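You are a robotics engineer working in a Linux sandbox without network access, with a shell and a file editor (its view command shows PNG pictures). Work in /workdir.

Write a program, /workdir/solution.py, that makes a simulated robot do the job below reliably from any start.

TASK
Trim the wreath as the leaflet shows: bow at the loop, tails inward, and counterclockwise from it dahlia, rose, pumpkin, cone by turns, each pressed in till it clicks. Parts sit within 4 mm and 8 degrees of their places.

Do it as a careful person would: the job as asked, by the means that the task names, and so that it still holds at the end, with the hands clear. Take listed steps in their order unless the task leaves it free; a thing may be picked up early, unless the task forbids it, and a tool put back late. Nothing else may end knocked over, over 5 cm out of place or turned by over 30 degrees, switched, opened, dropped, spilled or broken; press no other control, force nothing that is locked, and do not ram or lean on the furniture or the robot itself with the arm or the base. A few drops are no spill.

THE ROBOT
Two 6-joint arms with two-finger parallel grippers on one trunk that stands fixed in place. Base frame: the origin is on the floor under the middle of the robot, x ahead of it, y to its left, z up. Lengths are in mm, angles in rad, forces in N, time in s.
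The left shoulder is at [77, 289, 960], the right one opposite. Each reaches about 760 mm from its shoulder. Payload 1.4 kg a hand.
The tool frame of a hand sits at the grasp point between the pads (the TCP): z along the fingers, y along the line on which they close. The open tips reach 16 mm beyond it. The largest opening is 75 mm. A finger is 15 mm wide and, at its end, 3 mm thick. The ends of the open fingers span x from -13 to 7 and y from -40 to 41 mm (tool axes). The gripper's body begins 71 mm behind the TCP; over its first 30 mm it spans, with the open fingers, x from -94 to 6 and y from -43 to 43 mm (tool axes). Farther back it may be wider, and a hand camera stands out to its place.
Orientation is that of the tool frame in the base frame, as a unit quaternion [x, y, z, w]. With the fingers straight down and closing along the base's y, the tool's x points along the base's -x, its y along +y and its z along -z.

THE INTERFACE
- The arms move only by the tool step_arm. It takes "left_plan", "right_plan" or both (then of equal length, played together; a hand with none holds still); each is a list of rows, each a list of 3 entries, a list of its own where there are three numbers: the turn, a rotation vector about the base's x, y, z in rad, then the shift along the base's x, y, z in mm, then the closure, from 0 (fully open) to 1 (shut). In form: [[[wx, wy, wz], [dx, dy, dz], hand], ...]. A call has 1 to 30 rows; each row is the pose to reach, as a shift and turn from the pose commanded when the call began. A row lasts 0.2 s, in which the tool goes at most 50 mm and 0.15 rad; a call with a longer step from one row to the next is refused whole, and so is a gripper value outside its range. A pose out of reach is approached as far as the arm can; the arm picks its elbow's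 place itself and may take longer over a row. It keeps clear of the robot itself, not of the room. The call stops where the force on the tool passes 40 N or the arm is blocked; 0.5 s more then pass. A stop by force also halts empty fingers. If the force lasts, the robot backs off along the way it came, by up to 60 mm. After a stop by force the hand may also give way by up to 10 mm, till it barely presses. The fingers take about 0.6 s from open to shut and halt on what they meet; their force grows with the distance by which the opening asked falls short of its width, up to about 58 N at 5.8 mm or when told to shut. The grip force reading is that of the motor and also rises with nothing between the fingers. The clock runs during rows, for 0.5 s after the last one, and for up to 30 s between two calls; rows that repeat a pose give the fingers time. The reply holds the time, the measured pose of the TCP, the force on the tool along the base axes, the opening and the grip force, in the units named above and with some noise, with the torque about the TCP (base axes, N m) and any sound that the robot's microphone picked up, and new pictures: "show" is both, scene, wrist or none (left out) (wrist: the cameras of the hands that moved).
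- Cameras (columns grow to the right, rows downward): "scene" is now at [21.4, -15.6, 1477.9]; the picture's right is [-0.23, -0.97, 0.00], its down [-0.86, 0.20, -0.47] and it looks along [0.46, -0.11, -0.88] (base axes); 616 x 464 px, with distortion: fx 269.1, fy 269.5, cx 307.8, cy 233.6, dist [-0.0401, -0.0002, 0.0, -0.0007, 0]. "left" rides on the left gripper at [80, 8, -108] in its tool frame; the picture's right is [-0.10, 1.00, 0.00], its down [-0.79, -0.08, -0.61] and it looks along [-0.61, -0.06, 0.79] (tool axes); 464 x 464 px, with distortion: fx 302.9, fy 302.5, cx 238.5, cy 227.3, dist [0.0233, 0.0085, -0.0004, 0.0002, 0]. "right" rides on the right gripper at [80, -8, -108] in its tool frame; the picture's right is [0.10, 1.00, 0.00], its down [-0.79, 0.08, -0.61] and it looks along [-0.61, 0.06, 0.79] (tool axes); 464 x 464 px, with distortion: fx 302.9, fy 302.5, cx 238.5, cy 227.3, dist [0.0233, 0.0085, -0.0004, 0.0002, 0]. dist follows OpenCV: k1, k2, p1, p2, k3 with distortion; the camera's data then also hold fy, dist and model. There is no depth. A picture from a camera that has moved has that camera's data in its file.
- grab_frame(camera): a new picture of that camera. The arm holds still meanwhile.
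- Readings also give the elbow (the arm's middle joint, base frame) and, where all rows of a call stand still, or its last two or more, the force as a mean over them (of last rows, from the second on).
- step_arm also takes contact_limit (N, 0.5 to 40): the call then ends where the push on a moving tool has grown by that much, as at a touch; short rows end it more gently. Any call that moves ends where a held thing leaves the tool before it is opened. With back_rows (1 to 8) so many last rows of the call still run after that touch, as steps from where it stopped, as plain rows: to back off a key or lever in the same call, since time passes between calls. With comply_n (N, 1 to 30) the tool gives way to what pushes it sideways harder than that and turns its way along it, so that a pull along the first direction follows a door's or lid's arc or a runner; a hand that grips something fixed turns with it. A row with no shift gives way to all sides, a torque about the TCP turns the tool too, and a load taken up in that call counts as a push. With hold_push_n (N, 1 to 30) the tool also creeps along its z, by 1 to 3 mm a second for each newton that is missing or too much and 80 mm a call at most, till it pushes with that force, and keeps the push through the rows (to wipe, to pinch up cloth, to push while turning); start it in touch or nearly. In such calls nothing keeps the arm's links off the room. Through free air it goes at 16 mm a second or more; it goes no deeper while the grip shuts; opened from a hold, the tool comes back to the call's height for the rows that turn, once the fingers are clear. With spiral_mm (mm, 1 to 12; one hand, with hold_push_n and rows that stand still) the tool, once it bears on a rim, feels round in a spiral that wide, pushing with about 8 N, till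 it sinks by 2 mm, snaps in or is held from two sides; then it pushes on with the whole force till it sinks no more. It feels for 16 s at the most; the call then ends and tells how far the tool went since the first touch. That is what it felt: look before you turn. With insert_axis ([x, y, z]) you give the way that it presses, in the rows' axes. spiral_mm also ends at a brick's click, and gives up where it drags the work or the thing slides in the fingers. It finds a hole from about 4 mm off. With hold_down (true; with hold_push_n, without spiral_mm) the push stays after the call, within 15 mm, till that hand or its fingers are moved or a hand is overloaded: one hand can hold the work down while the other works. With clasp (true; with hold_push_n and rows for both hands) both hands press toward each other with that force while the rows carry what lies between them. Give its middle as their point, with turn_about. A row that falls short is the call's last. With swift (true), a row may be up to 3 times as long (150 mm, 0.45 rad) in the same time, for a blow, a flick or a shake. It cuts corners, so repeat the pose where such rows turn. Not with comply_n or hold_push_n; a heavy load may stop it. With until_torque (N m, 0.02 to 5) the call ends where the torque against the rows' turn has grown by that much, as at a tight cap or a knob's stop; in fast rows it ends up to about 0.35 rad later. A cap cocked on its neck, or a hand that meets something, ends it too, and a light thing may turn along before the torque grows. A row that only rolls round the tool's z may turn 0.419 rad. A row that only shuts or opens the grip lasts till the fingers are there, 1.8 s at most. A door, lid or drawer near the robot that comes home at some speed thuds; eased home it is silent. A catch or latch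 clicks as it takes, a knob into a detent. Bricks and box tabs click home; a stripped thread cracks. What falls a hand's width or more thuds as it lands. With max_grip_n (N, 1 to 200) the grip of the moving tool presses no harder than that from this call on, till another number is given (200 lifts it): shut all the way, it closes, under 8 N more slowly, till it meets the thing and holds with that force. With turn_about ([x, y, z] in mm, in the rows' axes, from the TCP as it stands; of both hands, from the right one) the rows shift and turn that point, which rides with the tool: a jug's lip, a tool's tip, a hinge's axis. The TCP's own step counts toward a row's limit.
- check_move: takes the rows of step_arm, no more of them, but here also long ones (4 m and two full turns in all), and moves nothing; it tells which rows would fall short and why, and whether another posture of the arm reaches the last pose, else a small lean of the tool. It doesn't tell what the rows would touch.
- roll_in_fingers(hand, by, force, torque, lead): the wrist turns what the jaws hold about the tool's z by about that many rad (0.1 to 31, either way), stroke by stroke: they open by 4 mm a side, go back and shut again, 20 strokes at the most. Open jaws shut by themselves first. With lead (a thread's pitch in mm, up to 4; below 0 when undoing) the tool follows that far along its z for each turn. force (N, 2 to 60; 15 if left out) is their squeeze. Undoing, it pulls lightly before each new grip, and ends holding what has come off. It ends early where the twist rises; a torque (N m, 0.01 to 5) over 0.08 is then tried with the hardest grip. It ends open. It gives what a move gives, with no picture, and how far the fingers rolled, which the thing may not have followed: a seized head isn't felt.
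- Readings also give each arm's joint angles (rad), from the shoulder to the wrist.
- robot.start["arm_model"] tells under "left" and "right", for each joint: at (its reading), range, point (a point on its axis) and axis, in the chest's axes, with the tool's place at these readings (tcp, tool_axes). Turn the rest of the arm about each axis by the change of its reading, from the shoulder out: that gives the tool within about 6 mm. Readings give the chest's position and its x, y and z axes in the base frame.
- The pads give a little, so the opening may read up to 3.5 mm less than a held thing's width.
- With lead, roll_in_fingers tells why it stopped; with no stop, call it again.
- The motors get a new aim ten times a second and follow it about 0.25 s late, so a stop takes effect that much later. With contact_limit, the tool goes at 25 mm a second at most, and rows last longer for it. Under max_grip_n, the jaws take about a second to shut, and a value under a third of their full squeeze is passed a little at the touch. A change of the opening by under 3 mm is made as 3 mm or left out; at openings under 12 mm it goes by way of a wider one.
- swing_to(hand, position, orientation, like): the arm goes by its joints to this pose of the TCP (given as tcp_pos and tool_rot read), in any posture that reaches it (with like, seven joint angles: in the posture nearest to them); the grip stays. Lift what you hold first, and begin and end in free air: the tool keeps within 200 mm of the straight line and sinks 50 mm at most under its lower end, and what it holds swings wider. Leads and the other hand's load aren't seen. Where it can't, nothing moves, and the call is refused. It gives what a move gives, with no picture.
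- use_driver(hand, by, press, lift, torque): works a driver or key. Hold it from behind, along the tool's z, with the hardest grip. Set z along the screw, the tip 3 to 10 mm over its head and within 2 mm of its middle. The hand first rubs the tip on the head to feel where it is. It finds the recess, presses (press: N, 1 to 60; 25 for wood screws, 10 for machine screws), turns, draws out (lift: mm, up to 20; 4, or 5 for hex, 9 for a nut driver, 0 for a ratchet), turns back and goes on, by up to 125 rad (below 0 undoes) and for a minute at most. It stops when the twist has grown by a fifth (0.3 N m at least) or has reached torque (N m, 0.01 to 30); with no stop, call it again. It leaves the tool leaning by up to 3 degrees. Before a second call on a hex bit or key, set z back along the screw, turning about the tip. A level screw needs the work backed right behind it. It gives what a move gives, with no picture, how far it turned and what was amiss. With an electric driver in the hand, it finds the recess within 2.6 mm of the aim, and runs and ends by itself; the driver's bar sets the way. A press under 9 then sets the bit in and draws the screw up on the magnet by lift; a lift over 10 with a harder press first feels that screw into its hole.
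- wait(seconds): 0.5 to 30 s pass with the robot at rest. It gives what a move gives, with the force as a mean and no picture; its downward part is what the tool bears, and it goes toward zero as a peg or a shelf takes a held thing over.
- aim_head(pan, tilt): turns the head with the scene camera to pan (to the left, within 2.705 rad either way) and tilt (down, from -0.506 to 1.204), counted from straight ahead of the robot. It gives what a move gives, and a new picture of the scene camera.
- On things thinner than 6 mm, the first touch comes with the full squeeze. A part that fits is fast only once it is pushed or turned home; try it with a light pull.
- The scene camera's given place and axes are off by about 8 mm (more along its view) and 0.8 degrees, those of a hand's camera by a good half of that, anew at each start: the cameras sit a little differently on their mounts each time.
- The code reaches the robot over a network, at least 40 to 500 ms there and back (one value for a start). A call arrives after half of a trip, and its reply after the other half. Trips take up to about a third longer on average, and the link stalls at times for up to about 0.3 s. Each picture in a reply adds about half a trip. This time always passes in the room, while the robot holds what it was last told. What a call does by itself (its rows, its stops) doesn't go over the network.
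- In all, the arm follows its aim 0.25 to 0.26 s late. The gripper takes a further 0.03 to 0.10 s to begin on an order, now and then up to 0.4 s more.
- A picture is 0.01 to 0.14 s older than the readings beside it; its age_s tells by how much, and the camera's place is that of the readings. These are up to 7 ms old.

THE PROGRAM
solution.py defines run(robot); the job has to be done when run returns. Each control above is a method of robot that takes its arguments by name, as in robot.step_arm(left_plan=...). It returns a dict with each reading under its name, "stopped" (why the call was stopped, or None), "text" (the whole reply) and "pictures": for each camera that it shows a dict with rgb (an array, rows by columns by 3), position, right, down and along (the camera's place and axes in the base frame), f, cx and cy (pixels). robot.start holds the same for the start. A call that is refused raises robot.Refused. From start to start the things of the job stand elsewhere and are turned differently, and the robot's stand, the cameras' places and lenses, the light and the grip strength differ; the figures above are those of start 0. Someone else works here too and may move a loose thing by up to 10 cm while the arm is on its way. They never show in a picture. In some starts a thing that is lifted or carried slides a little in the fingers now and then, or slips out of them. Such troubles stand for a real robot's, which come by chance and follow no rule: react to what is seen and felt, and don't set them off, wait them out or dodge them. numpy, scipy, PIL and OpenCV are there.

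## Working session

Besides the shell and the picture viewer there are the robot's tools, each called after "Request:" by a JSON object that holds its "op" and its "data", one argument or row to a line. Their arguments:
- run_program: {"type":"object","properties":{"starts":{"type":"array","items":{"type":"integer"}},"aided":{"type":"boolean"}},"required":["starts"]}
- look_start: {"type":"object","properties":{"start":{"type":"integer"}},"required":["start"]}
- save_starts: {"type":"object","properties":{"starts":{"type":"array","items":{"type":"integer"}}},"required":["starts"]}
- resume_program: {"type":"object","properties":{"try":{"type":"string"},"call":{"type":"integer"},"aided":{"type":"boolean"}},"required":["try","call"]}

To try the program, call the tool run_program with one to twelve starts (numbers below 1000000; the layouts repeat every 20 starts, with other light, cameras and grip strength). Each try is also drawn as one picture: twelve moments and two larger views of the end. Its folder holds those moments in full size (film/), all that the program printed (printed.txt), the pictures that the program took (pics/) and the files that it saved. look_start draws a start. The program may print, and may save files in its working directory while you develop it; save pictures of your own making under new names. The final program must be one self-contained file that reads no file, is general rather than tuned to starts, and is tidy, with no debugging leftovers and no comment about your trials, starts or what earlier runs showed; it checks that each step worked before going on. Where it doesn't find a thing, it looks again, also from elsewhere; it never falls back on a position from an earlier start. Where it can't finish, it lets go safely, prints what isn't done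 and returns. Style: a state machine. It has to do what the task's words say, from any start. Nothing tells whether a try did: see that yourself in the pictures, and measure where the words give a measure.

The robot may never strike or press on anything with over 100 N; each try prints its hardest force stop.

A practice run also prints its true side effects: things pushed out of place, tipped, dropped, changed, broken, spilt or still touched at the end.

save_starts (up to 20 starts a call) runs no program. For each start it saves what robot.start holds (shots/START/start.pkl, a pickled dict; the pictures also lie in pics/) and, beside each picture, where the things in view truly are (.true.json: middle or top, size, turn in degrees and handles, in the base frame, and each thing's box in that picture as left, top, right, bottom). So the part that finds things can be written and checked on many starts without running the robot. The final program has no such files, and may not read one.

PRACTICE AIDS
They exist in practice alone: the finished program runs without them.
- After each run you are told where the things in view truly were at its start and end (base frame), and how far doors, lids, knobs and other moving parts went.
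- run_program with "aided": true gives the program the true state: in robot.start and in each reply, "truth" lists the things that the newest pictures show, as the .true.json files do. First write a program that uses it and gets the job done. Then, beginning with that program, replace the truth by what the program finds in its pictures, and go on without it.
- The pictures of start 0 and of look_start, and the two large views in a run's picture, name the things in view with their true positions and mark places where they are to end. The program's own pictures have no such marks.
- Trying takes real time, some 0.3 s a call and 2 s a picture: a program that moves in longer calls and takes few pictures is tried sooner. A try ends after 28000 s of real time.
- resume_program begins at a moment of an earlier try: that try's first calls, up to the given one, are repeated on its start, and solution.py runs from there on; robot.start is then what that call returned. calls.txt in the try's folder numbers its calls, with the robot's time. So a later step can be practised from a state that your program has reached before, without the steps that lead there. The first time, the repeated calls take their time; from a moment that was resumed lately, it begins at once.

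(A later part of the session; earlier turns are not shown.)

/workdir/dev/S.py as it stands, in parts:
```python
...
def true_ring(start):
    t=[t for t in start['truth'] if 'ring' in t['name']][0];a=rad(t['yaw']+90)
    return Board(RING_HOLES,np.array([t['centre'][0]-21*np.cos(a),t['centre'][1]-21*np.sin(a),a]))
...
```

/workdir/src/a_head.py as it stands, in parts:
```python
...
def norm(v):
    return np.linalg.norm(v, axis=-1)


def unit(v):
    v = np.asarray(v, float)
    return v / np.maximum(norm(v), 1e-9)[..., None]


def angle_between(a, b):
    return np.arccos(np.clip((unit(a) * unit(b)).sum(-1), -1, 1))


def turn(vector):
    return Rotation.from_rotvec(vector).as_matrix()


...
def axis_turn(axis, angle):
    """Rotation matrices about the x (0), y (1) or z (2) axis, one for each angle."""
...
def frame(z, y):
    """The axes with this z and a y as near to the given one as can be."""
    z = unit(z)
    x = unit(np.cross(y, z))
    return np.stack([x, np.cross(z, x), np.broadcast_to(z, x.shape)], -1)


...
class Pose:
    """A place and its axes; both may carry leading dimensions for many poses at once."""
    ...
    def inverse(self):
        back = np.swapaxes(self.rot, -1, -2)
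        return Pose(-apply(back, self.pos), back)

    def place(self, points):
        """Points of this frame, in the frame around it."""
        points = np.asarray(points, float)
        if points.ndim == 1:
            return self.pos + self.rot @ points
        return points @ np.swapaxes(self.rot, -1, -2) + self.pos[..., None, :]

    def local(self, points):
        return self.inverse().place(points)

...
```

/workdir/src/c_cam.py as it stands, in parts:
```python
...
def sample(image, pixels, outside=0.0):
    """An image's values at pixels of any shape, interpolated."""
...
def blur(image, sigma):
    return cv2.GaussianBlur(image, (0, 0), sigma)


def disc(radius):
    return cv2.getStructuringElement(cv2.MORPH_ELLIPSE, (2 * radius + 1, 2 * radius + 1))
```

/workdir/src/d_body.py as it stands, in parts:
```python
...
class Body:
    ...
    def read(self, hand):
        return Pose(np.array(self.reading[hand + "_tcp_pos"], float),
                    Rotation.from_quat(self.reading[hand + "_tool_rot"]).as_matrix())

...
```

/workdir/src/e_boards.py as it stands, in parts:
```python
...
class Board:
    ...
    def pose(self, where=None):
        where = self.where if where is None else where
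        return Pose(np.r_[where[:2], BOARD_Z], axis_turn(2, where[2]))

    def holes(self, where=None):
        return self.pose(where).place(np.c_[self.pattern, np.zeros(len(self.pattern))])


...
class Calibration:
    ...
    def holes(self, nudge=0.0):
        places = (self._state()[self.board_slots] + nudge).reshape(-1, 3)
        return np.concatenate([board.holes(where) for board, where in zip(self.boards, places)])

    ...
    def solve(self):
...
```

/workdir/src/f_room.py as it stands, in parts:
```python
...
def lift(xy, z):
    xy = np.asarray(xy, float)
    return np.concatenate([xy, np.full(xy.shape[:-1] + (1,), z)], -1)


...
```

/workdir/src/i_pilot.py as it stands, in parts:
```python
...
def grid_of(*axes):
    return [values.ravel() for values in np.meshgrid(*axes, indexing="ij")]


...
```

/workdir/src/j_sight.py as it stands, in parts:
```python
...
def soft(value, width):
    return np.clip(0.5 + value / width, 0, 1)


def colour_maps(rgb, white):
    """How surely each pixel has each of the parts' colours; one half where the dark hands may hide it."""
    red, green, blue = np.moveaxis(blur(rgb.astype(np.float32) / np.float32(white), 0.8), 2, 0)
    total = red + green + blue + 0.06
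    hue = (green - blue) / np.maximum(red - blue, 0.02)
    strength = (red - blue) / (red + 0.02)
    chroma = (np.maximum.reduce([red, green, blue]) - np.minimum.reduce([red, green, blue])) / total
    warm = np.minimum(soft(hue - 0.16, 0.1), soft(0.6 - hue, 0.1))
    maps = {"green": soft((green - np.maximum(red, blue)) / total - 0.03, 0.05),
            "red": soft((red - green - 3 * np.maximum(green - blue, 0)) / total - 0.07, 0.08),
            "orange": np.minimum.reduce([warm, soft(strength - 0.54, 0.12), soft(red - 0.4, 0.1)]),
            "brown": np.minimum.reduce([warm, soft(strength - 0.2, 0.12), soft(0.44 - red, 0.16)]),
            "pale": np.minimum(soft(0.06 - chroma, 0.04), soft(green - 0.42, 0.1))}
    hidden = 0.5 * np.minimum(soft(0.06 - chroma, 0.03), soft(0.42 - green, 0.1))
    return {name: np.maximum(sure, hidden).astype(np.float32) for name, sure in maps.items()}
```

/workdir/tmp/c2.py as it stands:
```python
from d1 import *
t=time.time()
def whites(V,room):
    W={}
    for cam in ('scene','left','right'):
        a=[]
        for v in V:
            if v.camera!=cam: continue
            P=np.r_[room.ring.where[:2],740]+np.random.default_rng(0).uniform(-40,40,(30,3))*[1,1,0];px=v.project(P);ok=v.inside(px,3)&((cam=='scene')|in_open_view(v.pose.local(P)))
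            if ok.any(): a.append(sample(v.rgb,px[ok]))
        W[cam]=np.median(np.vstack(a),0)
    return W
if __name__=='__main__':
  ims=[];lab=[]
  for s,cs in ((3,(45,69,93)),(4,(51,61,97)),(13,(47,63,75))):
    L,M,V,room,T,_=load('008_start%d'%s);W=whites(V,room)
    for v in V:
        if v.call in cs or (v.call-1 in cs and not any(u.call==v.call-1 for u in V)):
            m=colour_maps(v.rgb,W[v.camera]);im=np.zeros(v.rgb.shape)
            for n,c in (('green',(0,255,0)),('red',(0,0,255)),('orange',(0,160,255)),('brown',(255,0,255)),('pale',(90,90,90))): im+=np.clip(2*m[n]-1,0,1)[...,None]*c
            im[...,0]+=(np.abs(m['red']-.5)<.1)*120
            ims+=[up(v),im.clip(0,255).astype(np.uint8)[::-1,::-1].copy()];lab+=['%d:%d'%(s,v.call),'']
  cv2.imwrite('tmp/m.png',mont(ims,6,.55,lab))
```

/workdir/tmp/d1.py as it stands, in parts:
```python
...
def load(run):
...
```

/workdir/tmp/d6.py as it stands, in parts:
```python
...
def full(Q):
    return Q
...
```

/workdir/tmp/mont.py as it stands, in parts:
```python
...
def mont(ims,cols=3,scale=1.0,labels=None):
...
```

View /workdir/tmp/m.png

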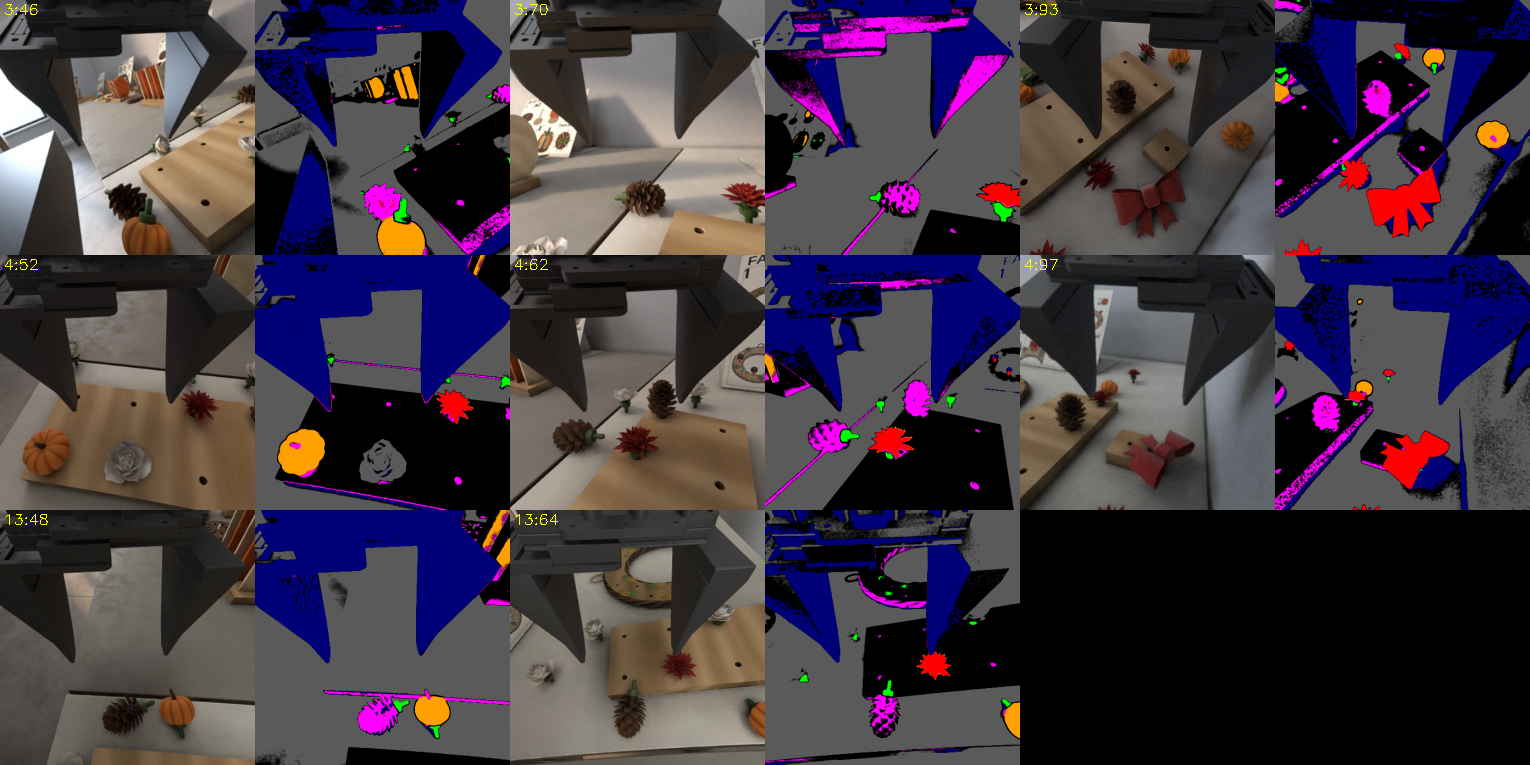

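```bash
cd /workdir; cat > src/g_parts.py <<'E'
# ---------------------------------------------------------------- the parts

PEG_LENGTH = 14.0


@dataclass
class Piece:
    """A convex piece of a part; rough tells how far the true edge strays from it."""
    colour: str
    rough: float
    corners: np.ndarray


def turned(colour, rough, *outline):
    """A round piece whose outline lists heights with their radii."""
    spokes = axis_turn(2, np.linspace(0, 2 * np.pi, 24, endpoint=False))[..., 0]
    return Piece(colour, rough, np.concatenate([radius * spokes + height * UP for height, radius in outline]))


def ribbons(corners):
    return [Piece("red", 0.7, np.array(corners, float) * [1, side, 1]) for side in (1, -1)]


PEG = turned("green", 0.15, (0, 0.8), (0.9, 2.1), (3, 3), (PEG_LENGTH, 3))
COLLAR = turned("green", 0.3, (PEG_LENGTH, 7.5), (21, 7.5))
SEPALS = turned("green", 3.0, (21, 9), (27, 6))


class Kind:
    """A sort of part, with the origin at the peg's tip and z up the stem.

    The waist is the height at which the head is gripped, the width what the fingers then read.
    """
    CELL = 1.5

    def __init__(self, name, waist, width, head, leaves=()):
        self.name, self.waist, self.width, self.head = name, waist, width, head
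        self.colour = head[0].colour
        self.round = len(head) == 1
        self.pieces = [PEG, COLLAR, *leaves, *head]
        self.corners = np.concatenate([piece.corners for piece in self.pieces])
        self.low = self.corners.min(0) - 30
        steps = [np.arange(low, high + 30, self.CELL) for low, high in zip(self.low, self.corners.max(0))]
        cells = np.stack(np.meshgrid(*steps, indexing="ij"), -1)
        solid = np.zeros(cells.shape[:3], bool)
        for piece in self.pieces:
            near = ((cells > piece.corners.min(0) - 1) & (cells < piece.corners.max(0) + 1)).all(-1)
            planes = np.unique(ConvexHull(piece.corners).equations.round(4), axis=0)
            solid[near] |= (cells[near] @ planes[:, :3].T + planes[:, 3]).max(1) < 0.4
        outside, inside = ndimage.distance_transform_edt(~solid), ndimage.distance_transform_edt(solid)
        self.distances = (self.CELL * np.where(solid, 0.5 - inside, outside - 0.5)).astype(np.float32)

    def distance(self, local):
        index = np.moveaxis((local - self.low) / self.CELL, -1, 0)
        return ndimage.map_coordinates(self.distances, index, order=1, cval=99.0)

    def spheres(self):
        """Centres and radii of spheres that fill the part."""
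        spheres = [(0, 0, 3, 4), (0, 0, 10, 4), (0, 0, 17, 9)]
        for piece in self.head:
            middle = (piece.corners.min(0) + piece.corners.max(0)) / 2
            spheres.append((*middle, norm(piece.corners - middle).max()))
        return np.array(spheres)[:, :3], np.array(spheres)[:, 3]


DAHLIA = Kind("dahlia", 30.0, 46.0, [turned("red", 2.5, (25, 8), (27, 20), (32, 21), (38, 15), (42, 6))], [SEPALS])
ROSE = Kind("rose", 37.0, 38.0, [turned("pale", 3.0, (26, 7), (28, 12), (32, 17), (39, 20), (44, 15), (47, 8))], [SEPALS])
PUMPKIN = Kind("pumpkin", 35.0, 41.0, [turned("orange", 0.8, (20, 9), (21.5, 14), (24, 18), (29, 21), (35, 22), (41, 20.5),
                                              (46, 16.5), (49, 10))])
CONE = Kind("cone", 42.0, 41.0, [turned("brown", 2.0, (21, 9), (27, 16), (36, 19.5), (48, 19), (58, 15), (66, 9), (70, 3))])
KNOT = Piece("red", 0.5, np.array([(x, y, z) for inset, heights in ((0, (24, 39)), (3, (21, 42))) for z in heights
                                   for a, b in ((11 - inset, 6 - inset), (8 - inset, 9 - inset))
                                   for x in (a, -a) for y in (b, -b)], float))
LOOPS = ribbons([(x + s * w, y, z) for x, y, w, low, high in ((0, 8, 7, 29, 35), (1, 30, 17, 23, 40), (2, 38, 19, 24, 39),
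                                                              (2, 42, 19, 29, 34)) for s in (1, -1) for z in (low, high)])
TAILS = ribbons([(x, y, z + s) for x, y, z in ((-9, 0, 27), (-7, 8, 27), (-42, 23, 24), (-47, 9, 24)) for s in (0, 1)])
BOW = Kind("bow", 33.0, 22.0, [KNOT, *LOOPS, *TAILS])
KINDS = [DAHLIA, ROSE, PUMPKIN, CONE, BOW]


@dataclass(eq=False)
class Part:
    """A part and its pose, on the table or in a hand's frame."""
    kind: Kind
    pose: Pose

    @property
    def middle(self):
        return self.pose.place(self.kind.waist * UP)

    @property
    def axis(self):
        return self.pose.rot[:, 2]

    def distance(self, points):
        return self.kind.distance((points - self.pose.pos) @ self.pose.rot)

    def on(self, pose):
        """The same part, given in the frame around this pose."""
        return Part(self.kind, pose @ self.pose)

    def nudged(self, step):
        """Turned about its middle by step[:3] and shifted by step[3:]."""
        rot = turn(step[:3]) @ self.pose.rot
        return Part(self.kind, Pose(self.middle + step[3:] - self.kind.waist * rot[:, 2], rot))
E
cat >> src/j_sight.py <<'E'


def hand_mask(view, tool, opening):
    """Where a hand at this pose covers the picture."""
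    finger = np.array([(x, opening / 2 + y, z) for z, low, high, thick in FINGER_SECTIONS
                       for x in (low, high) for y in (0, thick)])
    palm = np.array(list(itertools.product([-94.0, 8.0], [-43.0, 43.0], [-88.0, -60.0])))
    mask = np.zeros(view.rgb.shape[:2], np.uint8)
    for corners in (finger, finger * [1, -1, 1], palm):
        cv2.fillConvexPoly(mask, cv2.convexHull(view.project(tool.place(corners)).astype(np.int32)), 1)
    return cv2.dilate(mask, disc(3)) > 0


class Sight:
    """A view's colours, with the camera's pose in the frame in which a part is sought and how far off that may be."""

    def __init__(self, view, white, hands=(), frame=None, doubt=0.5):
        self.view, self.doubt = view, doubt
        self.camera = view.pose if frame is None else frame.inverse() @ view.pose
        self.maps = colour_maps(view.rgb, white)
        for tool, opening in hands:
            covered = hand_mask(view, tool, opening)
            self.maps["brown"][covered] = self.maps["pale"][covered] = 0.5
        for name in ("brown", "pale"):
            self.maps[name] = cv2.morphologyEx(self.maps[name], cv2.MORPH_CLOSE, disc(2))

    def project(self, points):
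        return self.view.pixels((points - self.camera.pos) @ self.camera.rot)

    def scale(self, point):
        """Pixels for a millimetre at this point."""
        return self.view.focal[0] / max(norm(point - self.camera.pos), 30.0)


def outline(part, sight):
    """Points on the visible edges of a part's pieces, with their normals in the picture and their pieces."""
    pieces, scale = part.kind.pieces, sight.scale(part.middle)
    corners = [part.pose.place(piece.corners) for piece in pieces]
    corners = [c[cv2.convexHull(sight.project(c).astype(np.float32), returnPoints=False)[:, 0]] for c in corners]
    hulls = [sight.project(c) for c in corners]
    sides = [unit(np.roll(hull, -1, 0) - hull) @ [[0, -1], [1, 0]] for hull in hulls]
    found = []
    for i, piece in enumerate(pieces):
        loop = np.vstack([corners[i], corners[i][:1]])
        run = np.r_[0, np.cumsum(norm(np.diff(sight.project(loop), axis=0)))]
        marks = np.arange(0, run[-1], scale * (0.8 + piece.rough))
        points = np.stack([np.interp(marks, run, column) for column in loop.T], 1)
        normals = sides[i][np.searchsorted(run, marks, "right") - 1]
        beside = sight.project(points) + 1.2 * scale * normals
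        sightline = points[:, None] + unit(sight.camera.pos - points)[:, None] * np.arange(3.0, 60, 3)[:, None]
        shown = part.distance(sightline).min(1) > -1.3
        for j, other in enumerate(pieces):
            if j != i and other.colour == piece.colour:
                shown &= ((beside[:, None] - hulls[j]) * sides[j]).sum(-1).max(1) > 0
        found.append((points[shown], normals[shown], np.full(shown.sum(), i)))
    return [np.concatenate(column) for column in zip(*found)]


def find_edges(part, sight, reach):
    """For a part's outline: how far out each true edge lies (in mm) and how clear it is."""
    points, normals, index = outline(part, sight)
    scale, offsets, clear = sight.scale(part.middle), np.zeros(len(points)), np.zeros(len(points))
    for i, piece in enumerate(part.kind.pieces):
        mine = index == i
        if not mine.any():
            continue
        side = int(4 * (1.2 + piece.rough / 2))
        count = int(4 * (reach + 1.5 * piece.rough)) + side
        steps = np.arange(-count, count + 1) / 4
        pixels = sight.project(points[mine])[:, None] + normals[mine][:, None] * scale * steps[:, None]
        sums = np.cumsum(sample(sight.maps[piece.colour], pixels, 0.5) - 0.5, 1)
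        change = (2 * sums[:, side:-side] - sums[:, :-2 * side] - sums[:, 2 * side:]) / side
        best = (change - 0.25 * np.abs(steps[side:-side] / steps[-side])).argmax(1)
        offsets[mine] = steps[side + best] + 0.125
        clear[mine] = np.clip((change[np.arange(len(best)), best] - 0.5) / 0.2, 0, 1) * (best > 0) * (best < change.shape[1] - 1)
    return points, normals, index, offsets, clear


@dataclass
class Fit:
    """A part fitted to pictures: the covariance of its turn and shift, and how much of its head and stem was seen."""
    part: Part
    cover: np.ndarray
    head: float
    stem: float

    @property
    def tilt_doubt(self):
        across = self.part.pose.rot[:, :2 if self.part.kind.round else 3]
        return np.sqrt(np.linalg.eigvalsh(across.T @ self.cover[:3, :3] @ across)[-1])

    @property
    def place_doubt(self):
        return np.sqrt(np.linalg.eigvalsh(self.cover[3:, 3:])[-1])


def spread(angle, shift):
    return np.diag(np.r_[np.broadcast_to(angle, 3), np.broadcast_to(shift, 3)] ** 2)


def fit_part(guess, cover, sights, reaches=(5.0, 4.0, 3.0, 2.0, 1.5, 1.0, 1.0)):
    """Moves a part from a guess, which may be off by this covariance, till its edges lie on those in the pictures."""
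    size = 6 + 3 * len(sights)
    prior = np.diag(np.r_[np.zeros(6), np.repeat([sight.doubt ** -2 for sight in sights], 3)])
    prior[:6, :6] = np.linalg.inv(cover)
    roughs = np.array([piece.rough for piece in guess.kind.pieces])
    state, part = np.zeros(size), guess
    for reach in reaches:
        normal, pull, seen = prior.copy(), -prior @ state, []
        for n, sight in enumerate(sights):
            own = slice(6 + 3 * n, 9 + 3 * n)
            moved = part.nudged(np.r_[np.zeros(3), state[own]])
            points, normals, index, offsets, clear = find_edges(moved, sight, reach)
            shifts = sight.project(points[:, None] + np.eye(3)) - sight.project(points)[:, None]
            outwards = (shifts * normals[:, None]).sum(-1) / sight.scale(part.middle)
            slopes = np.zeros((len(points), size))
            slopes[:, :3], slopes[:, 3:6], slopes[:, own] = np.cross(points - moved.middle, outwards), outwards, outwards
            noise = np.hypot(roughs[index], 0.5 / sight.scale(part.middle))
            agree = clear / (1 + (offsets / (1.5 * noise + 0.5 * (reach - 1))) ** 2)
            weight = agree / (2 * noise + 0.5 * (reach - 1)) ** 2
            normal += slopes.T @ (slopes * weight[:, None])
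            pull += slopes.T @ (offsets * weight)
            seen.append((agree, index))
        step = np.linalg.solve(normal, pull)
        state, part = state + step, part.nudged(step[:6])
    agree, index = (np.concatenate(column) for column in zip(*seen))
    head = index >= len(roughs) - len(guess.kind.head)
    return Fit(part, np.linalg.inv(normal)[:6, :6], agree[head].sum() / max(head.sum(), 1), agree[index < 2].sum())


def postures(kind):
    """Axes in which a part may lie."""
    if kind.round:
        share, yaw = np.linspace(1, -1, 260), 2.4 * np.arange(260)
        return axis_turn(2, yaw) @ axis_turn(1, np.arccos(share))
    yaw, pitch, roll = grid_of(rad(np.arange(0, 360, 12)), rad([-26, -8, 8, 30]), rad([-32, -12, 0, 12, 32, 180]))
    return axis_turn(2, yaw) @ axis_turn(1, pitch) @ axis_turn(0, roll)


def probes(kind):
    """Points about a part's middle that are to show its colour (positive weight), not to show it, or to be green."""
    points = np.random.default_rng(1).uniform(kind.corners.min(0) - 12, kind.corners.max(0) + 12, (4000, 3))
    depth = kind.distance(points)
    inside = points[(depth < (-2 if kind.round else 0.5)) & (points[:, 2] > 24)][:36]
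    outside = points[(depth > 5) & (depth < 9) & (points[:, 2] > 20)][:24]
    stem = np.outer([2.0, 7.0, 12.0, 17.0, 20.0], UP)
    return [(0, 1.0, inside), (0, -0.6, outside), (1, 0.5 if kind.round else 0.1, stem)]


def seek_part(kind, sights, centre, reach, on_table=True):
    """The best fit of a part whose middle is within a reach of the centre, however it lies."""
    cell, rim = 3.0, 21
    count = np.ceil(np.broadcast_to(reach, 3) / cell).astype(int)
    cells = centre + cell * np.stack(np.meshgrid(*[np.arange(-n - rim, n + rim + 1) for n in count], indexing="ij"), -1)
    votes = np.ones((2,) + cells.shape[:3], np.float32)
    for sight in sights:
        head, green = (blur(sight.maps[name], 1.2 * sight.scale(centre)) for name in (kind.colour, "green"))
        both = np.dstack([head, np.maximum(np.minimum(1.4 * green, 1), (0.15 if kind is ROSE else 0.4) * head)])
        shown = np.moveaxis(sample(both, sight.project(cells), 0.5), -1, 0)
        votes = np.minimum(votes, shown)
    rots, heights = postures(kind), cells[0, 0, rim:-rim, 2]
    scores = np.zeros((len(rots), *(2 * count + 1)), np.float32)
    for layer, weight, points in probes(kind):
        shifts = rim + np.round((points - kind.waist * UP) @ np.swapaxes(rots, 1, 2) / cell).astype(int).clip(-rim, rim)
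        windows = np.lib.stride_tricks.sliding_window_view(votes[layer] * np.float32(weight / len(points)), scores.shape[1:])
        for shift in np.swapaxes(shifts, 0, 1):
            scores += windows[tuple(shift.T)]
    if on_table:
        above = heights + ((kind.corners - kind.waist * UP) @ rots[:, 2].T).min(0)[:, None] - TABLE_Z
        scores -= (0.03 * np.maximum(-3 - above, 0) + 0.004 * np.maximum(above - 7, 0))[:, None, None]
    flat, fits = scores.reshape(len(rots), -1), []
    best, places = flat.max(1), cells[rim:-rim, rim:-rim, rim:-rim].reshape(-1, 3)[flat.argmax(1)]
    for attempt in range(4):
        i = best.argmax()
        guess = Part(kind, Pose(places[i] - kind.waist * rots[i, :, 2], rots[i]))
        fits.append(fit_part(guess, spread(0.25, 6.0), sights))
        alike = angle_between(rots[..., 2], guess.axis) < 0.4
        best[alike & (kind.round | (angle_between(rots[..., 0], rots[i, :, 0]) < 0.4))] = -np.inf
    return max(fits, key=lambda fit: fit.head + fit.stem / (40 * len(sights)) * (1 if kind.round else 0.2))
E
cat > tmp/f1.py <<'E'
from c2 import *
K={k.name:k for k in KINDS};K['ribbon']=BOW
def draw(part,sight,size=200,span=48):
    p=sight.project(part.middle*.7+.3*part.pose.pos);z=size/(2*span*sight.scale(part.middle));A=np.array([[-z,0,size/2+z*p[0]],[0,-z,size/2+z*p[1]]])
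    im=cv2.warpAffine((255*np.clip(sight.view.rgb[...,::-1]/190,0,1)**.7).astype(np.uint8),A,(size,size),flags=cv2.INTER_CUBIC)
    pts,nr,idx,off,cl=find_edges(part,sight,1.)
    for q,c in zip(sight.project(pts)@A[:,:2].T+A[:,2],cl): cv2.circle(im,tuple(np.int32(q*8)),5,(255,255,0) if c>.5 else (255,0,255),-1,cv2.LINE_AA,3)
    return im
def cases(s):
    L,M,V,room,T,_=load('008_start%d'%s);W=whites(V,room);d=np.r_[room.ring.where[:2]-true_ring(L[0][2]).where[:2],0];G={}
    for l in open('runs/008_start%d/dev.txt'%s):
        if l.startswith('VIEW'): G.setdefault(l.rsplit(None,1)[0],[]).append(int(l.split()[-1]))
    for key,calls in G.items():
        c=np.array(key.split('[')[1].strip(' ]').split(),float);t=min(T,key=lambda t:norm(c-t['centre']))
        yield K[key.split()[1]],t,c+d,[Sight(v,W[v.camera],[(v.tool,v.opening)]) for v in V if v.call in calls]
if __name__=='__main__':
  ims=[];lab=[]
  for s in map(int,sys.argv[1:]):
    for kind,t,c,ss in cases(s):
        t0=time.time();f=seek_part(kind,ss[:2],np.r_[c[:2]+[6,-5],772],[21,21,18]);p=f.part;h=kind.corners[:,2].max() if kind is not PUMPKIN else 60
        print(s,kind.name,len(ss),'tilt %.0f true %d'%(np.degrees(angle_between(p.axis,UP)),t.get('tilt',0)),'err',p.pose.place(h/2*UP)-c,'head %.2f stem %.0f'%(f.head,f.stem),'doubt %.1f %.1f'%(np.degrees(f.tilt_doubt),f.place_doubt),'t %.1f'%(time.time()-t0))
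        for x in ss[:2]: ims.append(draw(p,x,190));lab.append(kind.name[:3])
  cv2.imwrite('tmp/m.png',mont(ims,8,1,lab))
E
time python3 tmp/f1.py 4
```

```text
4 rose 2 tilt 173 true 0 err [ 19.85 -32.54   5.33] head 0.21 stem 0 doubt 13.3 4.3 t 0.5
4 pumpkin 2 tilt 173 true 0 err [-2.07 -1.89  6.57] head 0.85 stem 0 doubt 3.0 0.7 t 0.3
4 rose 2 tilt 8 true 0 err [-4.22 -1.55 -1.16] head 0.78 stem 17 doubt 5.3 2.0 t 0.5
4 cone 2 tilt 98 true 96 err [-4.36 -0.59 -1.15] head 0.54 stem 66 doubt 1.6 1.1 t 0.5
4 dahlia 2 tilt 21 true 0 err [-3.78 -0.71 -1.76] head 0.64 stem 10 doubt 4.3 1.8 t 0.4
4 cone 2 tilt 22 true 0 err [-3.14 -2.26 -1.1 ] head 0.74 stem 0 doubt 5.8 1.5 t 0.3
4 rose 2 tilt 110 true 0 err [-30.67  16.24  24.51] head 0.22 stem 0 doubt 13.3 5.0 t 0.4
4 rose 2 tilt 148 true 0 err [  8.83 -20.09   6.56] head 0.09 stem 0 doubt 14.3 6.0 t 0.6
4 pumpkin 2 tilt 56 true 57 err [ 1.98 -1.88 -3.24] head 0.79 stem 19 doubt 1.1 0.8 t 0.6
4 cone 2 tilt 89 true 89 err [ 1.72 -0.6  -2.31] head 0.45 stem 18 doubt 2.4 1.5 t 0.4
4 dahlia 2 tilt 27 true 0 err [ 3.04  1.38 -2.49] head 0.66 stem 12 doubt 6.0 2.0 t 0.4
4 pumpkin 2 tilt 172 true 0 err [ 0.51 -1.08  6.56] head 0.90 stem 0 doubt 3.3 0.8 t 0.3
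4 bow 5 tilt 5 true 2 err [ -5.6  -14.18  -1.45] head 0.38 stem 0 doubt 0.6 0.8 t 1.0
4 cone 2 tilt 11 true 0 err [ 1.52 -0.65  1.85] head 0.66 stem 4 doubt 1.6 1.4 t 0.3
4 dahlia 2 tilt 14 true 0 err [ 0.06  1.09 -1.87] head 0.64 stem 10 doubt 4.6 1.8 t 0.4
4 pumpkin 2 tilt 59 true 60 err [ 0.8  -0.04 -3.45] head 0.76 stem 17 doubt 1.6 0.9 t 0.4
4 dahlia 2 tilt 25 true 0 err [-0.79 -0.3  -1.92] head 0.68 stem 2 doubt 6.2 2.0 t 0.3
real	0m14.228s
user	0m12.524s
sys	0m0.422s
```

View /workdir/tmp/m.png

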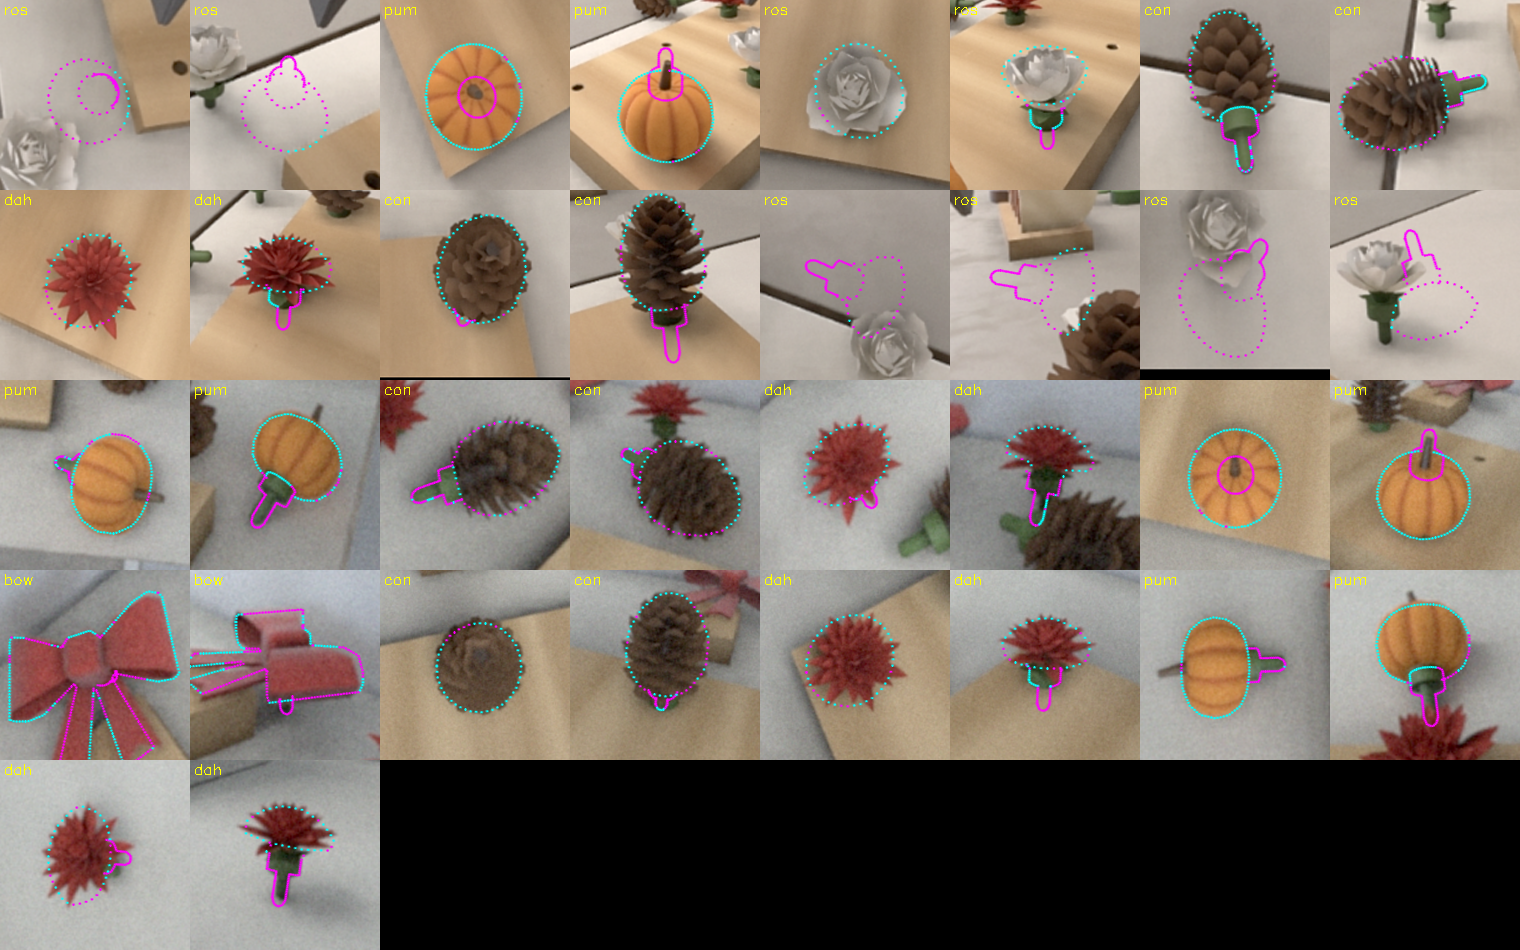

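```bash
cd /workdir; cat > tmp/c3.py <<'E'
from f1 import *
ims=[];lab=[]
def petals(rgb,pale):
    light=np.log(rgb.astype(np.float32).mean(2)+3)
    inner=cv2.erode((pale>.4).astype(np.uint8),disc(2)).astype(np.float32)
    mean=lambda im,s:blur(im*inner,s)/(blur(inner,s)+1e-3)
    band=np.abs(mean(light,1.1)-mean(light,3.5))
    return mean(band,3.5)*(blur(inner,3.5)>.1)
for s in (3,4,7,13):
    for kind,t,c,ss in cases(s):
        if kind is not ROSE or t['centre'][2]>768: continue
        for x in ss:
            p=tuple(map(float,x.project(c)));e=petals(x.view.rgb,x.maps['pale']);n=np.median(e[x.maps['pale']>.9]);print('%.4f'%n,end=' ')
            g=(255*np.clip(e/.04,0,1)).astype(np.uint8)
            ims+=[cv2.getRectSubPix(x.view.rgb,(150,150),p)[::-1,::-1,::-1].copy(),cv2.applyColorMap(cv2.getRectSubPix(g,(150,150),p)[::-1,::-1].copy(),cv2.COLORMAP_JET)];lab+=[str(s),'']
cv2.imwrite('tmp/m.png',mont(ims,8,1,lab))
E
python3 tmp/c3.py
```

```text
0.0038 0.0052 0.0050 0.0064 0.0035 0.0060 0.0039 0.0089 0.0034 0.0059 0.0070 0.0073 0.0064 0.0070 0.0062 0.0067 0.0059 0.0061 0.0044 0.0054 
```

View /workdir/tmp/m.png

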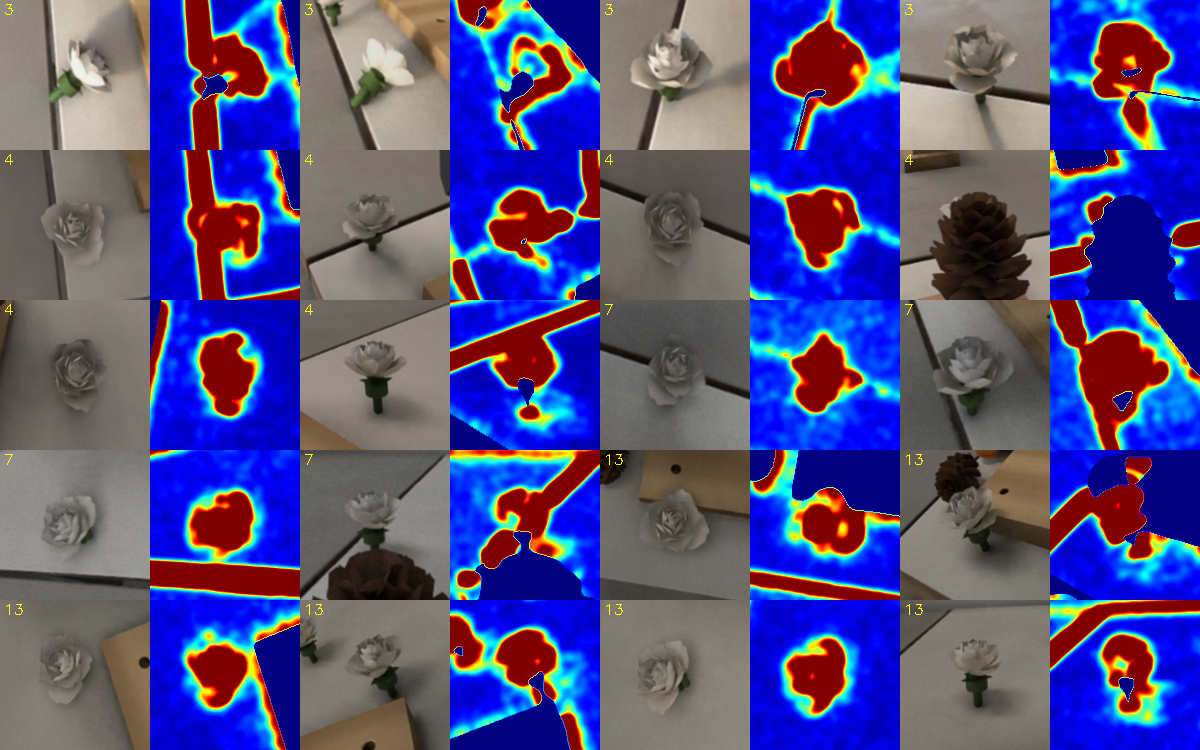

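```bash
cd /workdir; python3 - <<'E'
s=open('src/j_sight.py').read()
a=s.index('def colour_maps');z=s.index('def hand_mask')
s=s[:a]+'''def crinkle(light, plain, sigma):
    """How much the brightness varies on a small scale, among the plain pixels alone."""
    def mean(image, width):
        return blur(image * plain, width) / (blur(plain, width) + 1e-3)
    return mean(np.abs(mean(light, sigma / 3) - mean(light, sigma)), sigma)


def colour_maps(image):
    """How surely each pixel has each of the parts' colours; one half where the dark hands may hide it."""
    red, green, blue = np.moveaxis(blur(image, 0.7), 2, 0)
    total = red + green + blue + 0.06
    hue = (green - blue) / np.maximum(red - blue, 0.02)
    strength = (red - blue) / (red + 0.02)
    chroma = (np.maximum.reduce([red, green, blue]) - np.minimum.reduce([red, green, blue])) / total
    warm = np.minimum(soft(hue - 0.16, 0.1), soft(0.6 - hue, 0.1))
    grey = np.minimum(soft(0.07 - chroma, 0.04), soft(green - 0.3, 0.1))
    petals = crinkle(np.log(image.mean(2) + 0.02), cv2.erode(np.float32(grey > 0.5), disc(1)), 3.0)
    maps = {"green": soft((green - np.maximum(red, blue)) / total - 0.025, 0.04),
            "red": soft((red - green - 3 * np.maximum(green - blue, 0)) / total - 0.07, 0.08),
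            "orange": np.minimum.reduce([warm, soft(strength - 0.54, 0.12), soft(red - 0.4, 0.1)]),
            "brown": np.minimum.reduce([warm, soft(strength - 0.2, 0.12), soft(0.44 - red, 0.16)]),
            "pale": grey * (0.2 + 0.8 * soft(petals - 0.024, 0.02))}
    for name in ("brown", "pale"):
        maps[name] = cv2.morphologyEx(maps[name], cv2.MORPH_CLOSE, disc(2))
    hidden = 0.5 * np.minimum(soft(0.06 - chroma, 0.03), soft(0.36 - green, 0.12))
    return {name: np.maximum(sure, hidden).astype(np.float32) for name, sure in maps.items()}


'''+s[z:]
s=s.replace('''        self.maps = colour_maps(view.rgb, white)
''','''        self.image = view.rgb.astype(np.float32) / np.float32(white)
        self.maps = colour_maps(self.image)
''').replace('''        for name in ("brown", "pale"):
            self.maps[name] = cv2.morphologyEx(self.maps[name], cv2.MORPH_CLOSE, disc(2))

    def project''','''
    def project''')
a=s.index('def find_edges');z=s.index('@dataclass\nclass Fit')
s=s[:a]+'''def find_edges(part, sight, reach):
    """For a part's outline: how far out each true edge lies (in mm) and how clear it is."""
    points, normals, index = outline(part, sight)
    offsets, clear = np.zeros(len(points)), np.zeros(len(points))
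    for i, piece in enumerate(part.kind.pieces):
        mine = index == i
        if not mine.any():
            continue
        start, outwards = sight.project(points[mine])[:, None], normals[mine][:, None] * sight.scale(part.middle)
        side = int(4 * (2.6 + piece.rough / 2))
        count = int(4 * (reach + 0.5 + 1.5 * piece.rough)) + side
        steps = np.arange(-count, count + 1) / 4
        profiles = sample(sight.maps[piece.colour], start + outwards * steps[:, None], 0.5)
        kernel = np.sin(np.pi * np.arange(-side, side + 1) / side)
        change = np.lib.stride_tricks.sliding_window_view(profiles, len(kernel), 1) @ (-2 * kernel / np.abs(kernel).sum())
        best = (change - 0.15 * np.abs(steps[side:-side] / steps[-side])).argmax(1)
        found = steps[side + best]
        clear[mine] = soft(change[np.arange(len(best)), best] - 0.58, 0.16) * (best > 0) * (best < change.shape[1] - 1)
        if piece.rough < 1:
            colours = sample(sight.image, start + outwards * (found[:, None] + np.linspace(-2.4, 2.4, 17))[..., None])
            inner, outer = colours[:, :3].mean(1, keepdims=True), colours[:, -3:].mean(1, keepdims=True)
            contrast = ((inner - outer) ** 2).sum(-1)
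            shares = np.clip(((colours[:, 3:-3] - outer) * (inner - outer)).sum(-1) / (contrast + 1e-6), 0, 1)
            found = found + (contrast[:, 0] > 0.02) * 0.3 * (shares - 0.5).sum(1)
        offsets[mine] = found
    return points, normals, index, offsets, clear


def likeness(part, sight, floor=-np.inf):
    """The area of a part's picture that has the due colours, less the area that hasn't: of its head and its stem."""
    labels = np.zeros(sight.image.shape[:2], np.uint8)
    pieces = part.kind.pieces
    for piece in pieces if part.pose.local(sight.camera.pos)[2] > 23 else pieces[::-1]:
        corners = np.maximum(part.pose.place(piece.corners), [-np.inf, -np.inf, floor])
        hull = cv2.convexHull(np.int32(8 * sight.project(corners)))
        cv2.fillConvexPoly(labels, hull, 2 if piece.colour == "green" else 1, shift=3)
    return np.array([(2 * sight.maps[colour][labels == label] - 1).sum() for label, colour
                     in ((1, part.kind.colour), (2, "green"))]) / sight.scale(part.middle) ** 2


'''+s[z:]
a=s.index('def seek_part')
s=s[:a]+'''def seek_part(kind, sights, centre, reach, sockets=None):
    """The best fit of a part whose middle is within a reach of the centre, however it lies, and its likeness.

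    With sockets, the holes that it may stand in, it is sought on the table and is upright in case of doubt.
    """
    cell, rim = 3.0, 21
    count = np.ceil(np.broadcast_to(reach, 3) / cell).astype(int)
    cells = centre + cell * np.stack(np.meshgrid(*[np.arange(-n - rim, n + rim + 1) for n in count], indexing="ij"), -1)
    votes = np.ones((2,) + cells.shape[:3], np.float32)
    for sight in sights:
        head, green = (blur(sight.maps[name], 1.2 * sight.scale(centre)) for name in (kind.colour, "green"))
        both = np.dstack([head, np.maximum(np.minimum(1.4 * green, 1), 0.4 * head)])
        votes = np.minimum(votes, np.moveaxis(sample(both, sight.project(cells), 0.5), -1, 0))
    rots, cells = postures(kind), cells[rim:-rim, rim:-rim, rim:-rim]
    scores = np.zeros((len(rots), *cells.shape[:3]), np.float32)
    for layer, weight, points in probes(kind):
        shifts = rim + np.round((points - kind.waist * UP) @ np.swapaxes(rots, 1, 2) / cell).astype(int).clip(-rim, rim)
        windows = np.lib.stride_tricks.sliding_window_view(votes[layer] * np.float32(weight / len(points)), cells.shape[:3])
        for shift in np.swapaxes(shifts, 0, 1):
            scores += windows[tuple(shift.T)]
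    if sockets is not None:
        above = cells[0, 0, :, 2] + ((kind.corners - kind.waist * UP) @ rots[:, 2].T).min(0)[:, None] - TABLE_Z
        scores -= (0.03 * np.maximum(-3 - above, 0) + 0.004 * np.maximum(above - 7, 0))[:, None, None]
    flat = scores.reshape(len(rots), -1)
    best, places, found = flat.max(1), cells.reshape(-1, 3)[flat.argmax(1)], []

    def consider(guess, cover, floor=-np.inf, favour=1.0):
        fit = fit_part(guess, cover, sights)
        found.append((favour * np.mean([likeness(fit.part, sight, floor) for sight in sights], 0) @ [1.0, 2.0], fit))

    if sockets is not None and kind.round:
        nearest = sockets[norm(sockets - places[0]).argmin()]
        if norm((nearest - places[0])[:2]) < 10:
            consider(Part(kind, Pose(nearest - 12 * UP, rots[0])), spread(0.004, [1.5, 1.5, 0.5]), BOARD_Z, 1.2)
        else:
            consider(Part(kind, Pose(lift(places[0, :2], TABLE_Z), rots[0])), spread(0.004, [6.0, 6.0, 0.7]), favour=1.15)
    for attempt in range(4):
        i = best.argmax()
        consider(Part(kind, Pose(places[i] - kind.waist * rots[i, :, 2], rots[i])), spread(0.25, 6.0))
        alike = angle_between(rots[..., 2], rots[i, :, 2]) < 0.4
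        best[alike & (kind.round | (angle_between(rots[..., 0], rots[i, :, 0]) < 0.4))] = -np.inf
    score, fit = max(found, key=lambda pair: pair[0])
    return fit, score
'''
open('src/j_sight.py','w').write(s)
s=open('tmp/f1.py').read()
s=s.replace("yield K[key.split()[1]]","cases.holes=np.vstack([r.holes() for r in room.racks]);yield K[key.split()[1]]").replace("f=seek_part(kind,ss[:2],np.r_[c[:2]+[6,-5],772],[21,21,18])","f,sc=seek_part(kind,ss[:2],np.r_[c[:2]+[6,-5],772],[21,21,18],cases.holes)").replace("'head %.2f stem %.0f'%(f.head,f.stem)","'score %.0f head %.2f stem %.0f'%(sc,f.head,f.stem)")
open('tmp/f1.py','w').write(s)
E
time python3 tmp/f1.py 0 7 13 3 | grep -v "tilt 0 true 0.*doubt 0.2" ;python3 tmp/f1.py 4
```

```text
0 pumpkin 2 tilt 61 true 60 err [ 2.47  2.76 -0.25] score 1579 head 0.90 stem 47 doubt 0.8 0.8 t 0.5
0 cone 2 tilt 86 true 82 err [ 2.42  0.15 -3.57] score 1816 head 0.62 stem 67 doubt 1.3 1.2 t 0.5
0 dahlia 2 tilt 14 true 0 err [-0.26 -2.82 -0.87] score 834 head 0.71 stem 17 doubt 3.8 1.6 t 0.6
0 cone 2 tilt 95 true 92 err [ 2.42 -0.7  -1.35] score 1569 head 0.63 stem 81 doubt 1.3 1.1 t 0.7
0 dahlia 2 tilt 20 true 0 err [ 1.19  4.78 -1.45] score 1093 head 0.74 stem 30 doubt 3.8 1.6 t 0.5
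0 pumpkin 2 tilt 58 true 57 err [ 0.28  0.97 -1.96] score 1468 head 0.90 stem 27 doubt 0.6 0.7 t 0.5
0 dahlia 2 tilt 9 true 0 err [-1.23 -2.88 -5.05] score 1009 head 0.65 stem 48 doubt 2.0 1.3 t 0.6
0 dahlia 2 tilt 5 true 0 err [ 2.55  1.09 -3.96] score 923 head 0.61 stem 30 doubt 2.3 1.8 t 0.7
0 pumpkin 2 tilt 102 true 112 err [ 2.61 -1.51 -2.52] score 1642 head 0.71 stem 34 doubt 2.1 0.9 t 0.5
7 cone 2 tilt 103 true 100 err [-1.4  -1.75 -1.24] score 1697 head 0.67 stem 64 doubt 1.3 1.2 t 0.5
7 dahlia 2 tilt 7 true 0 err [ 2.19 -1.09 -2.72] score 851 head 0.65 stem 27 doubt 2.3 1.9 t 1.0
7 pumpkin 2 tilt 58 true 57 err [ 1.42  0.32 -1.22] score 1526 head 0.88 stem 40 doubt 0.7 0.8 t 0.5
7 dahlia 2 tilt 61 true 60 err [ 0.61  2.21 -1.36] score 787 head 0.56 stem 19 doubt 2.6 1.9 t 0.5
7 pumpkin 2 tilt 56 true 59 err [ 1.25 -0.4  -0.09] score 1027 head 0.85 stem 35 doubt 1.4 0.8 t 0.5
7 cone 2 tilt 99 true 98 err [ 1.4   0.23 -2.37] score 1936 head 0.74 stem 70 doubt 1.2 1.2 t 0.5
7 pumpkin 2 tilt 42 true 57 err [ 2.41  0.96 -4.84] score 1490 head 0.82 stem 0 doubt 4.3 0.9 t 1.0
13 cone 2 tilt 86 true 89 err [ 2.09 -1.16 -1.57] score 1925 head 0.77 stem 21 doubt 1.5 1.2 t 0.5
13 pumpkin 2 tilt 61 true 60 err [ 1.65 -2.18 -1.17] score 1475 head 0.90 stem 78 doubt 0.8 0.8 t 0.5
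13 cone 2 tilt 108 true 105 err [ 2.56 -2.6  -1.31] score 1400 head 0.51 stem 102 doubt 1.4 1.1 t 0.5
13 pumpkin 2 tilt 59 true 57 err [-0.97 -1.09 -2.41] score 1533 head 0.91 stem 76 doubt 0.8 0.8 t 0.5
13 dahlia 2 tilt 17 true 0 err [-0.64 -1.81 -1.26] score 894 head 0.74 stem 15 doubt 4.1 1.7 t 0.5
13 pumpkin 2 tilt 58 true 59 err [-0.73 -0.64 -0.6 ] score 1391 head 0.89 stem 50 doubt 0.9 0.8 t 0.5
13 pumpkin 2 tilt 65 true 57 err [-0.79 -0.22 -0.62] score 1401 head 0.83 stem 0 doubt 3.4 0.8 t 0.5
13 dahlia 2 tilt 5 true 0 err [-0.04 -0.54 -1.12] score 824 head 0.64 stem 33 doubt 2.2 1.8 t 0.5
3 cone 2 tilt 91 true 96 err [0.4  1.23 1.25] score 1295 head 0.58 stem 57 doubt 1.7 1.3 t 0.5
3 pumpkin 2 tilt 136 true 136 err [1.45 1.66 0.16] score 1662 head 0.83 stem 102 doubt 0.8 0.9 t 0.5
3 rose 2 tilt 72 true 68 err [-3.07  0.64 -0.08] score 1153 head 0.42 stem 71 doubt 1.8 1.1 t 0.5
3 cone 2 tilt 84 true 82 err [ 1.43  0.56 -2.28] score 490 head 0.38 stem 69 doubt 1.5 1.3 t 0.5
3 dahlia 2 tilt 61 true 58 err [-0.59  2.91  2.8 ] score 572 head 0.64 stem 21 doubt 5.8 1.4 t 0.5
3 pumpkin 2 tilt 112 true 112 err [1.3  1.   0.35] score 1651 head 0.88 stem 67 doubt 0.8 0.7 t 0.5
3 bow 5 tilt 25 true 25 err [ 5.72 13.71  4.71] score 2846 head 0.41 stem 4 doubt 0.6 0.7 t 1.1
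3 pumpkin 2 tilt 58 true 57 err [-0.34  0.99 -1.9 ] score 1448 head 0.91 stem 25 doubt 0.9 0.8 t 0.6
3 dahlia 2 tilt 68 true 59 err [-3.07  0.95  1.23] score 648 head 0.72 stem 35 doubt 3.0 1.4 t 0.6
3 pumpkin 2 tilt 66 true 66 err [-0.37 -0.01 -1.06] score 1599 head 0.92 stem 58 doubt 0.8 0.8 t 0.6
4 rose 2 tilt 0 true 0 err [-3.37 -1.58 -0.4 ] score 1166 head 0.43 stem 25 doubt 0.2 1.0 t 1.1
4 pumpkin 2 tilt 0 true 0 err [-2.19 -1.45 -0.7 ] score 1915 head 0.83 stem 0 doubt 0.2 0.5 t 1.0
4 rose 2 tilt 0 true 0 err [-5.68 -2.79 -0.68] score 837 head 0.58 stem 20 doubt 0.2 0.8 t 1.0
4 cone 2 tilt 98 true 96 err [-4.51 -1.33 -0.9 ] score 2010 head 0.73 stem 104 doubt 1.2 1.0 t 0.5
4 dahlia 2 tilt 0 true 0 err [-4.48  0.31 -1.18] score 722 head 0.52 stem 3 doubt 0.2 0.9 t 0.5
4 cone 2 tilt 0 true 0 err [-3.09 -0.79 -0.35] score 1832 head 0.72 stem 5 doubt 0.2 0.7 t 0.5
4 rose 2 tilt 0 true 0 err [-5.21  0.53 -0.61] score 66 head 0.45 stem 0 doubt 0.2 1.7 t 0.6
4 rose 2 tilt 0 true 0 err [-3.52 -4.08 -0.47] score 1334 head 0.42 stem 45 doubt 0.2 1.4 t 0.6
4 pumpkin 2 tilt 58 true 57 err [ 1.63 -1.27 -1.62] score 1416 head 0.88 stem 63 doubt 1.0 0.8 t 0.6
4 cone 2 tilt 91 true 89 err [ 2.21 -0.94 -2.75] score 1906 head 0.79 stem 65 doubt 1.4 1.2 t 0.5
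4 dahlia 2 tilt 19 true 0 err [ 1.96  0.8  -2.7 ] score 959 head 0.74 stem 24 doubt 3.7 1.9 t 0.6
4 pumpkin 2 tilt 0 true 0 err [ 0.71 -1.21 -0.59] score 1758 head 0.84 stem 0 doubt 0.2 0.5 t 0.8
4 bow 5 tilt 6 true 2 err [ -5.3  -14.47  -1.81] score 2849 head 0.47 stem 0 doubt 0.7 0.8 t 0.8
4 cone 2 tilt 0 true 0 err [ 0.82  0.61 -0.09] score 1884 head 0.77 stem 12 doubt 0.2 0.7 t 0.4
4 dahlia 2 tilt 0 true 0 err [-0.11  2.3  -1.16] score 697 head 0.51 stem 10 doubt 0.2 0.8 t 0.5
4 pumpkin 2 tilt 60 true 60 err [ 0.45  0.07 -2.33] score 1314 head 0.87 stem 58 doubt 1.2 0.8 t 0.5
4 dahlia 2 tilt 9 true 0 err [ 2.72  2.43 -3.89] score 752 head 0.60 stem 56 doubt 2.2 1.4 t 0.5
real	0m56.432s
user	0m52.628s
sys	0m0.807s
```

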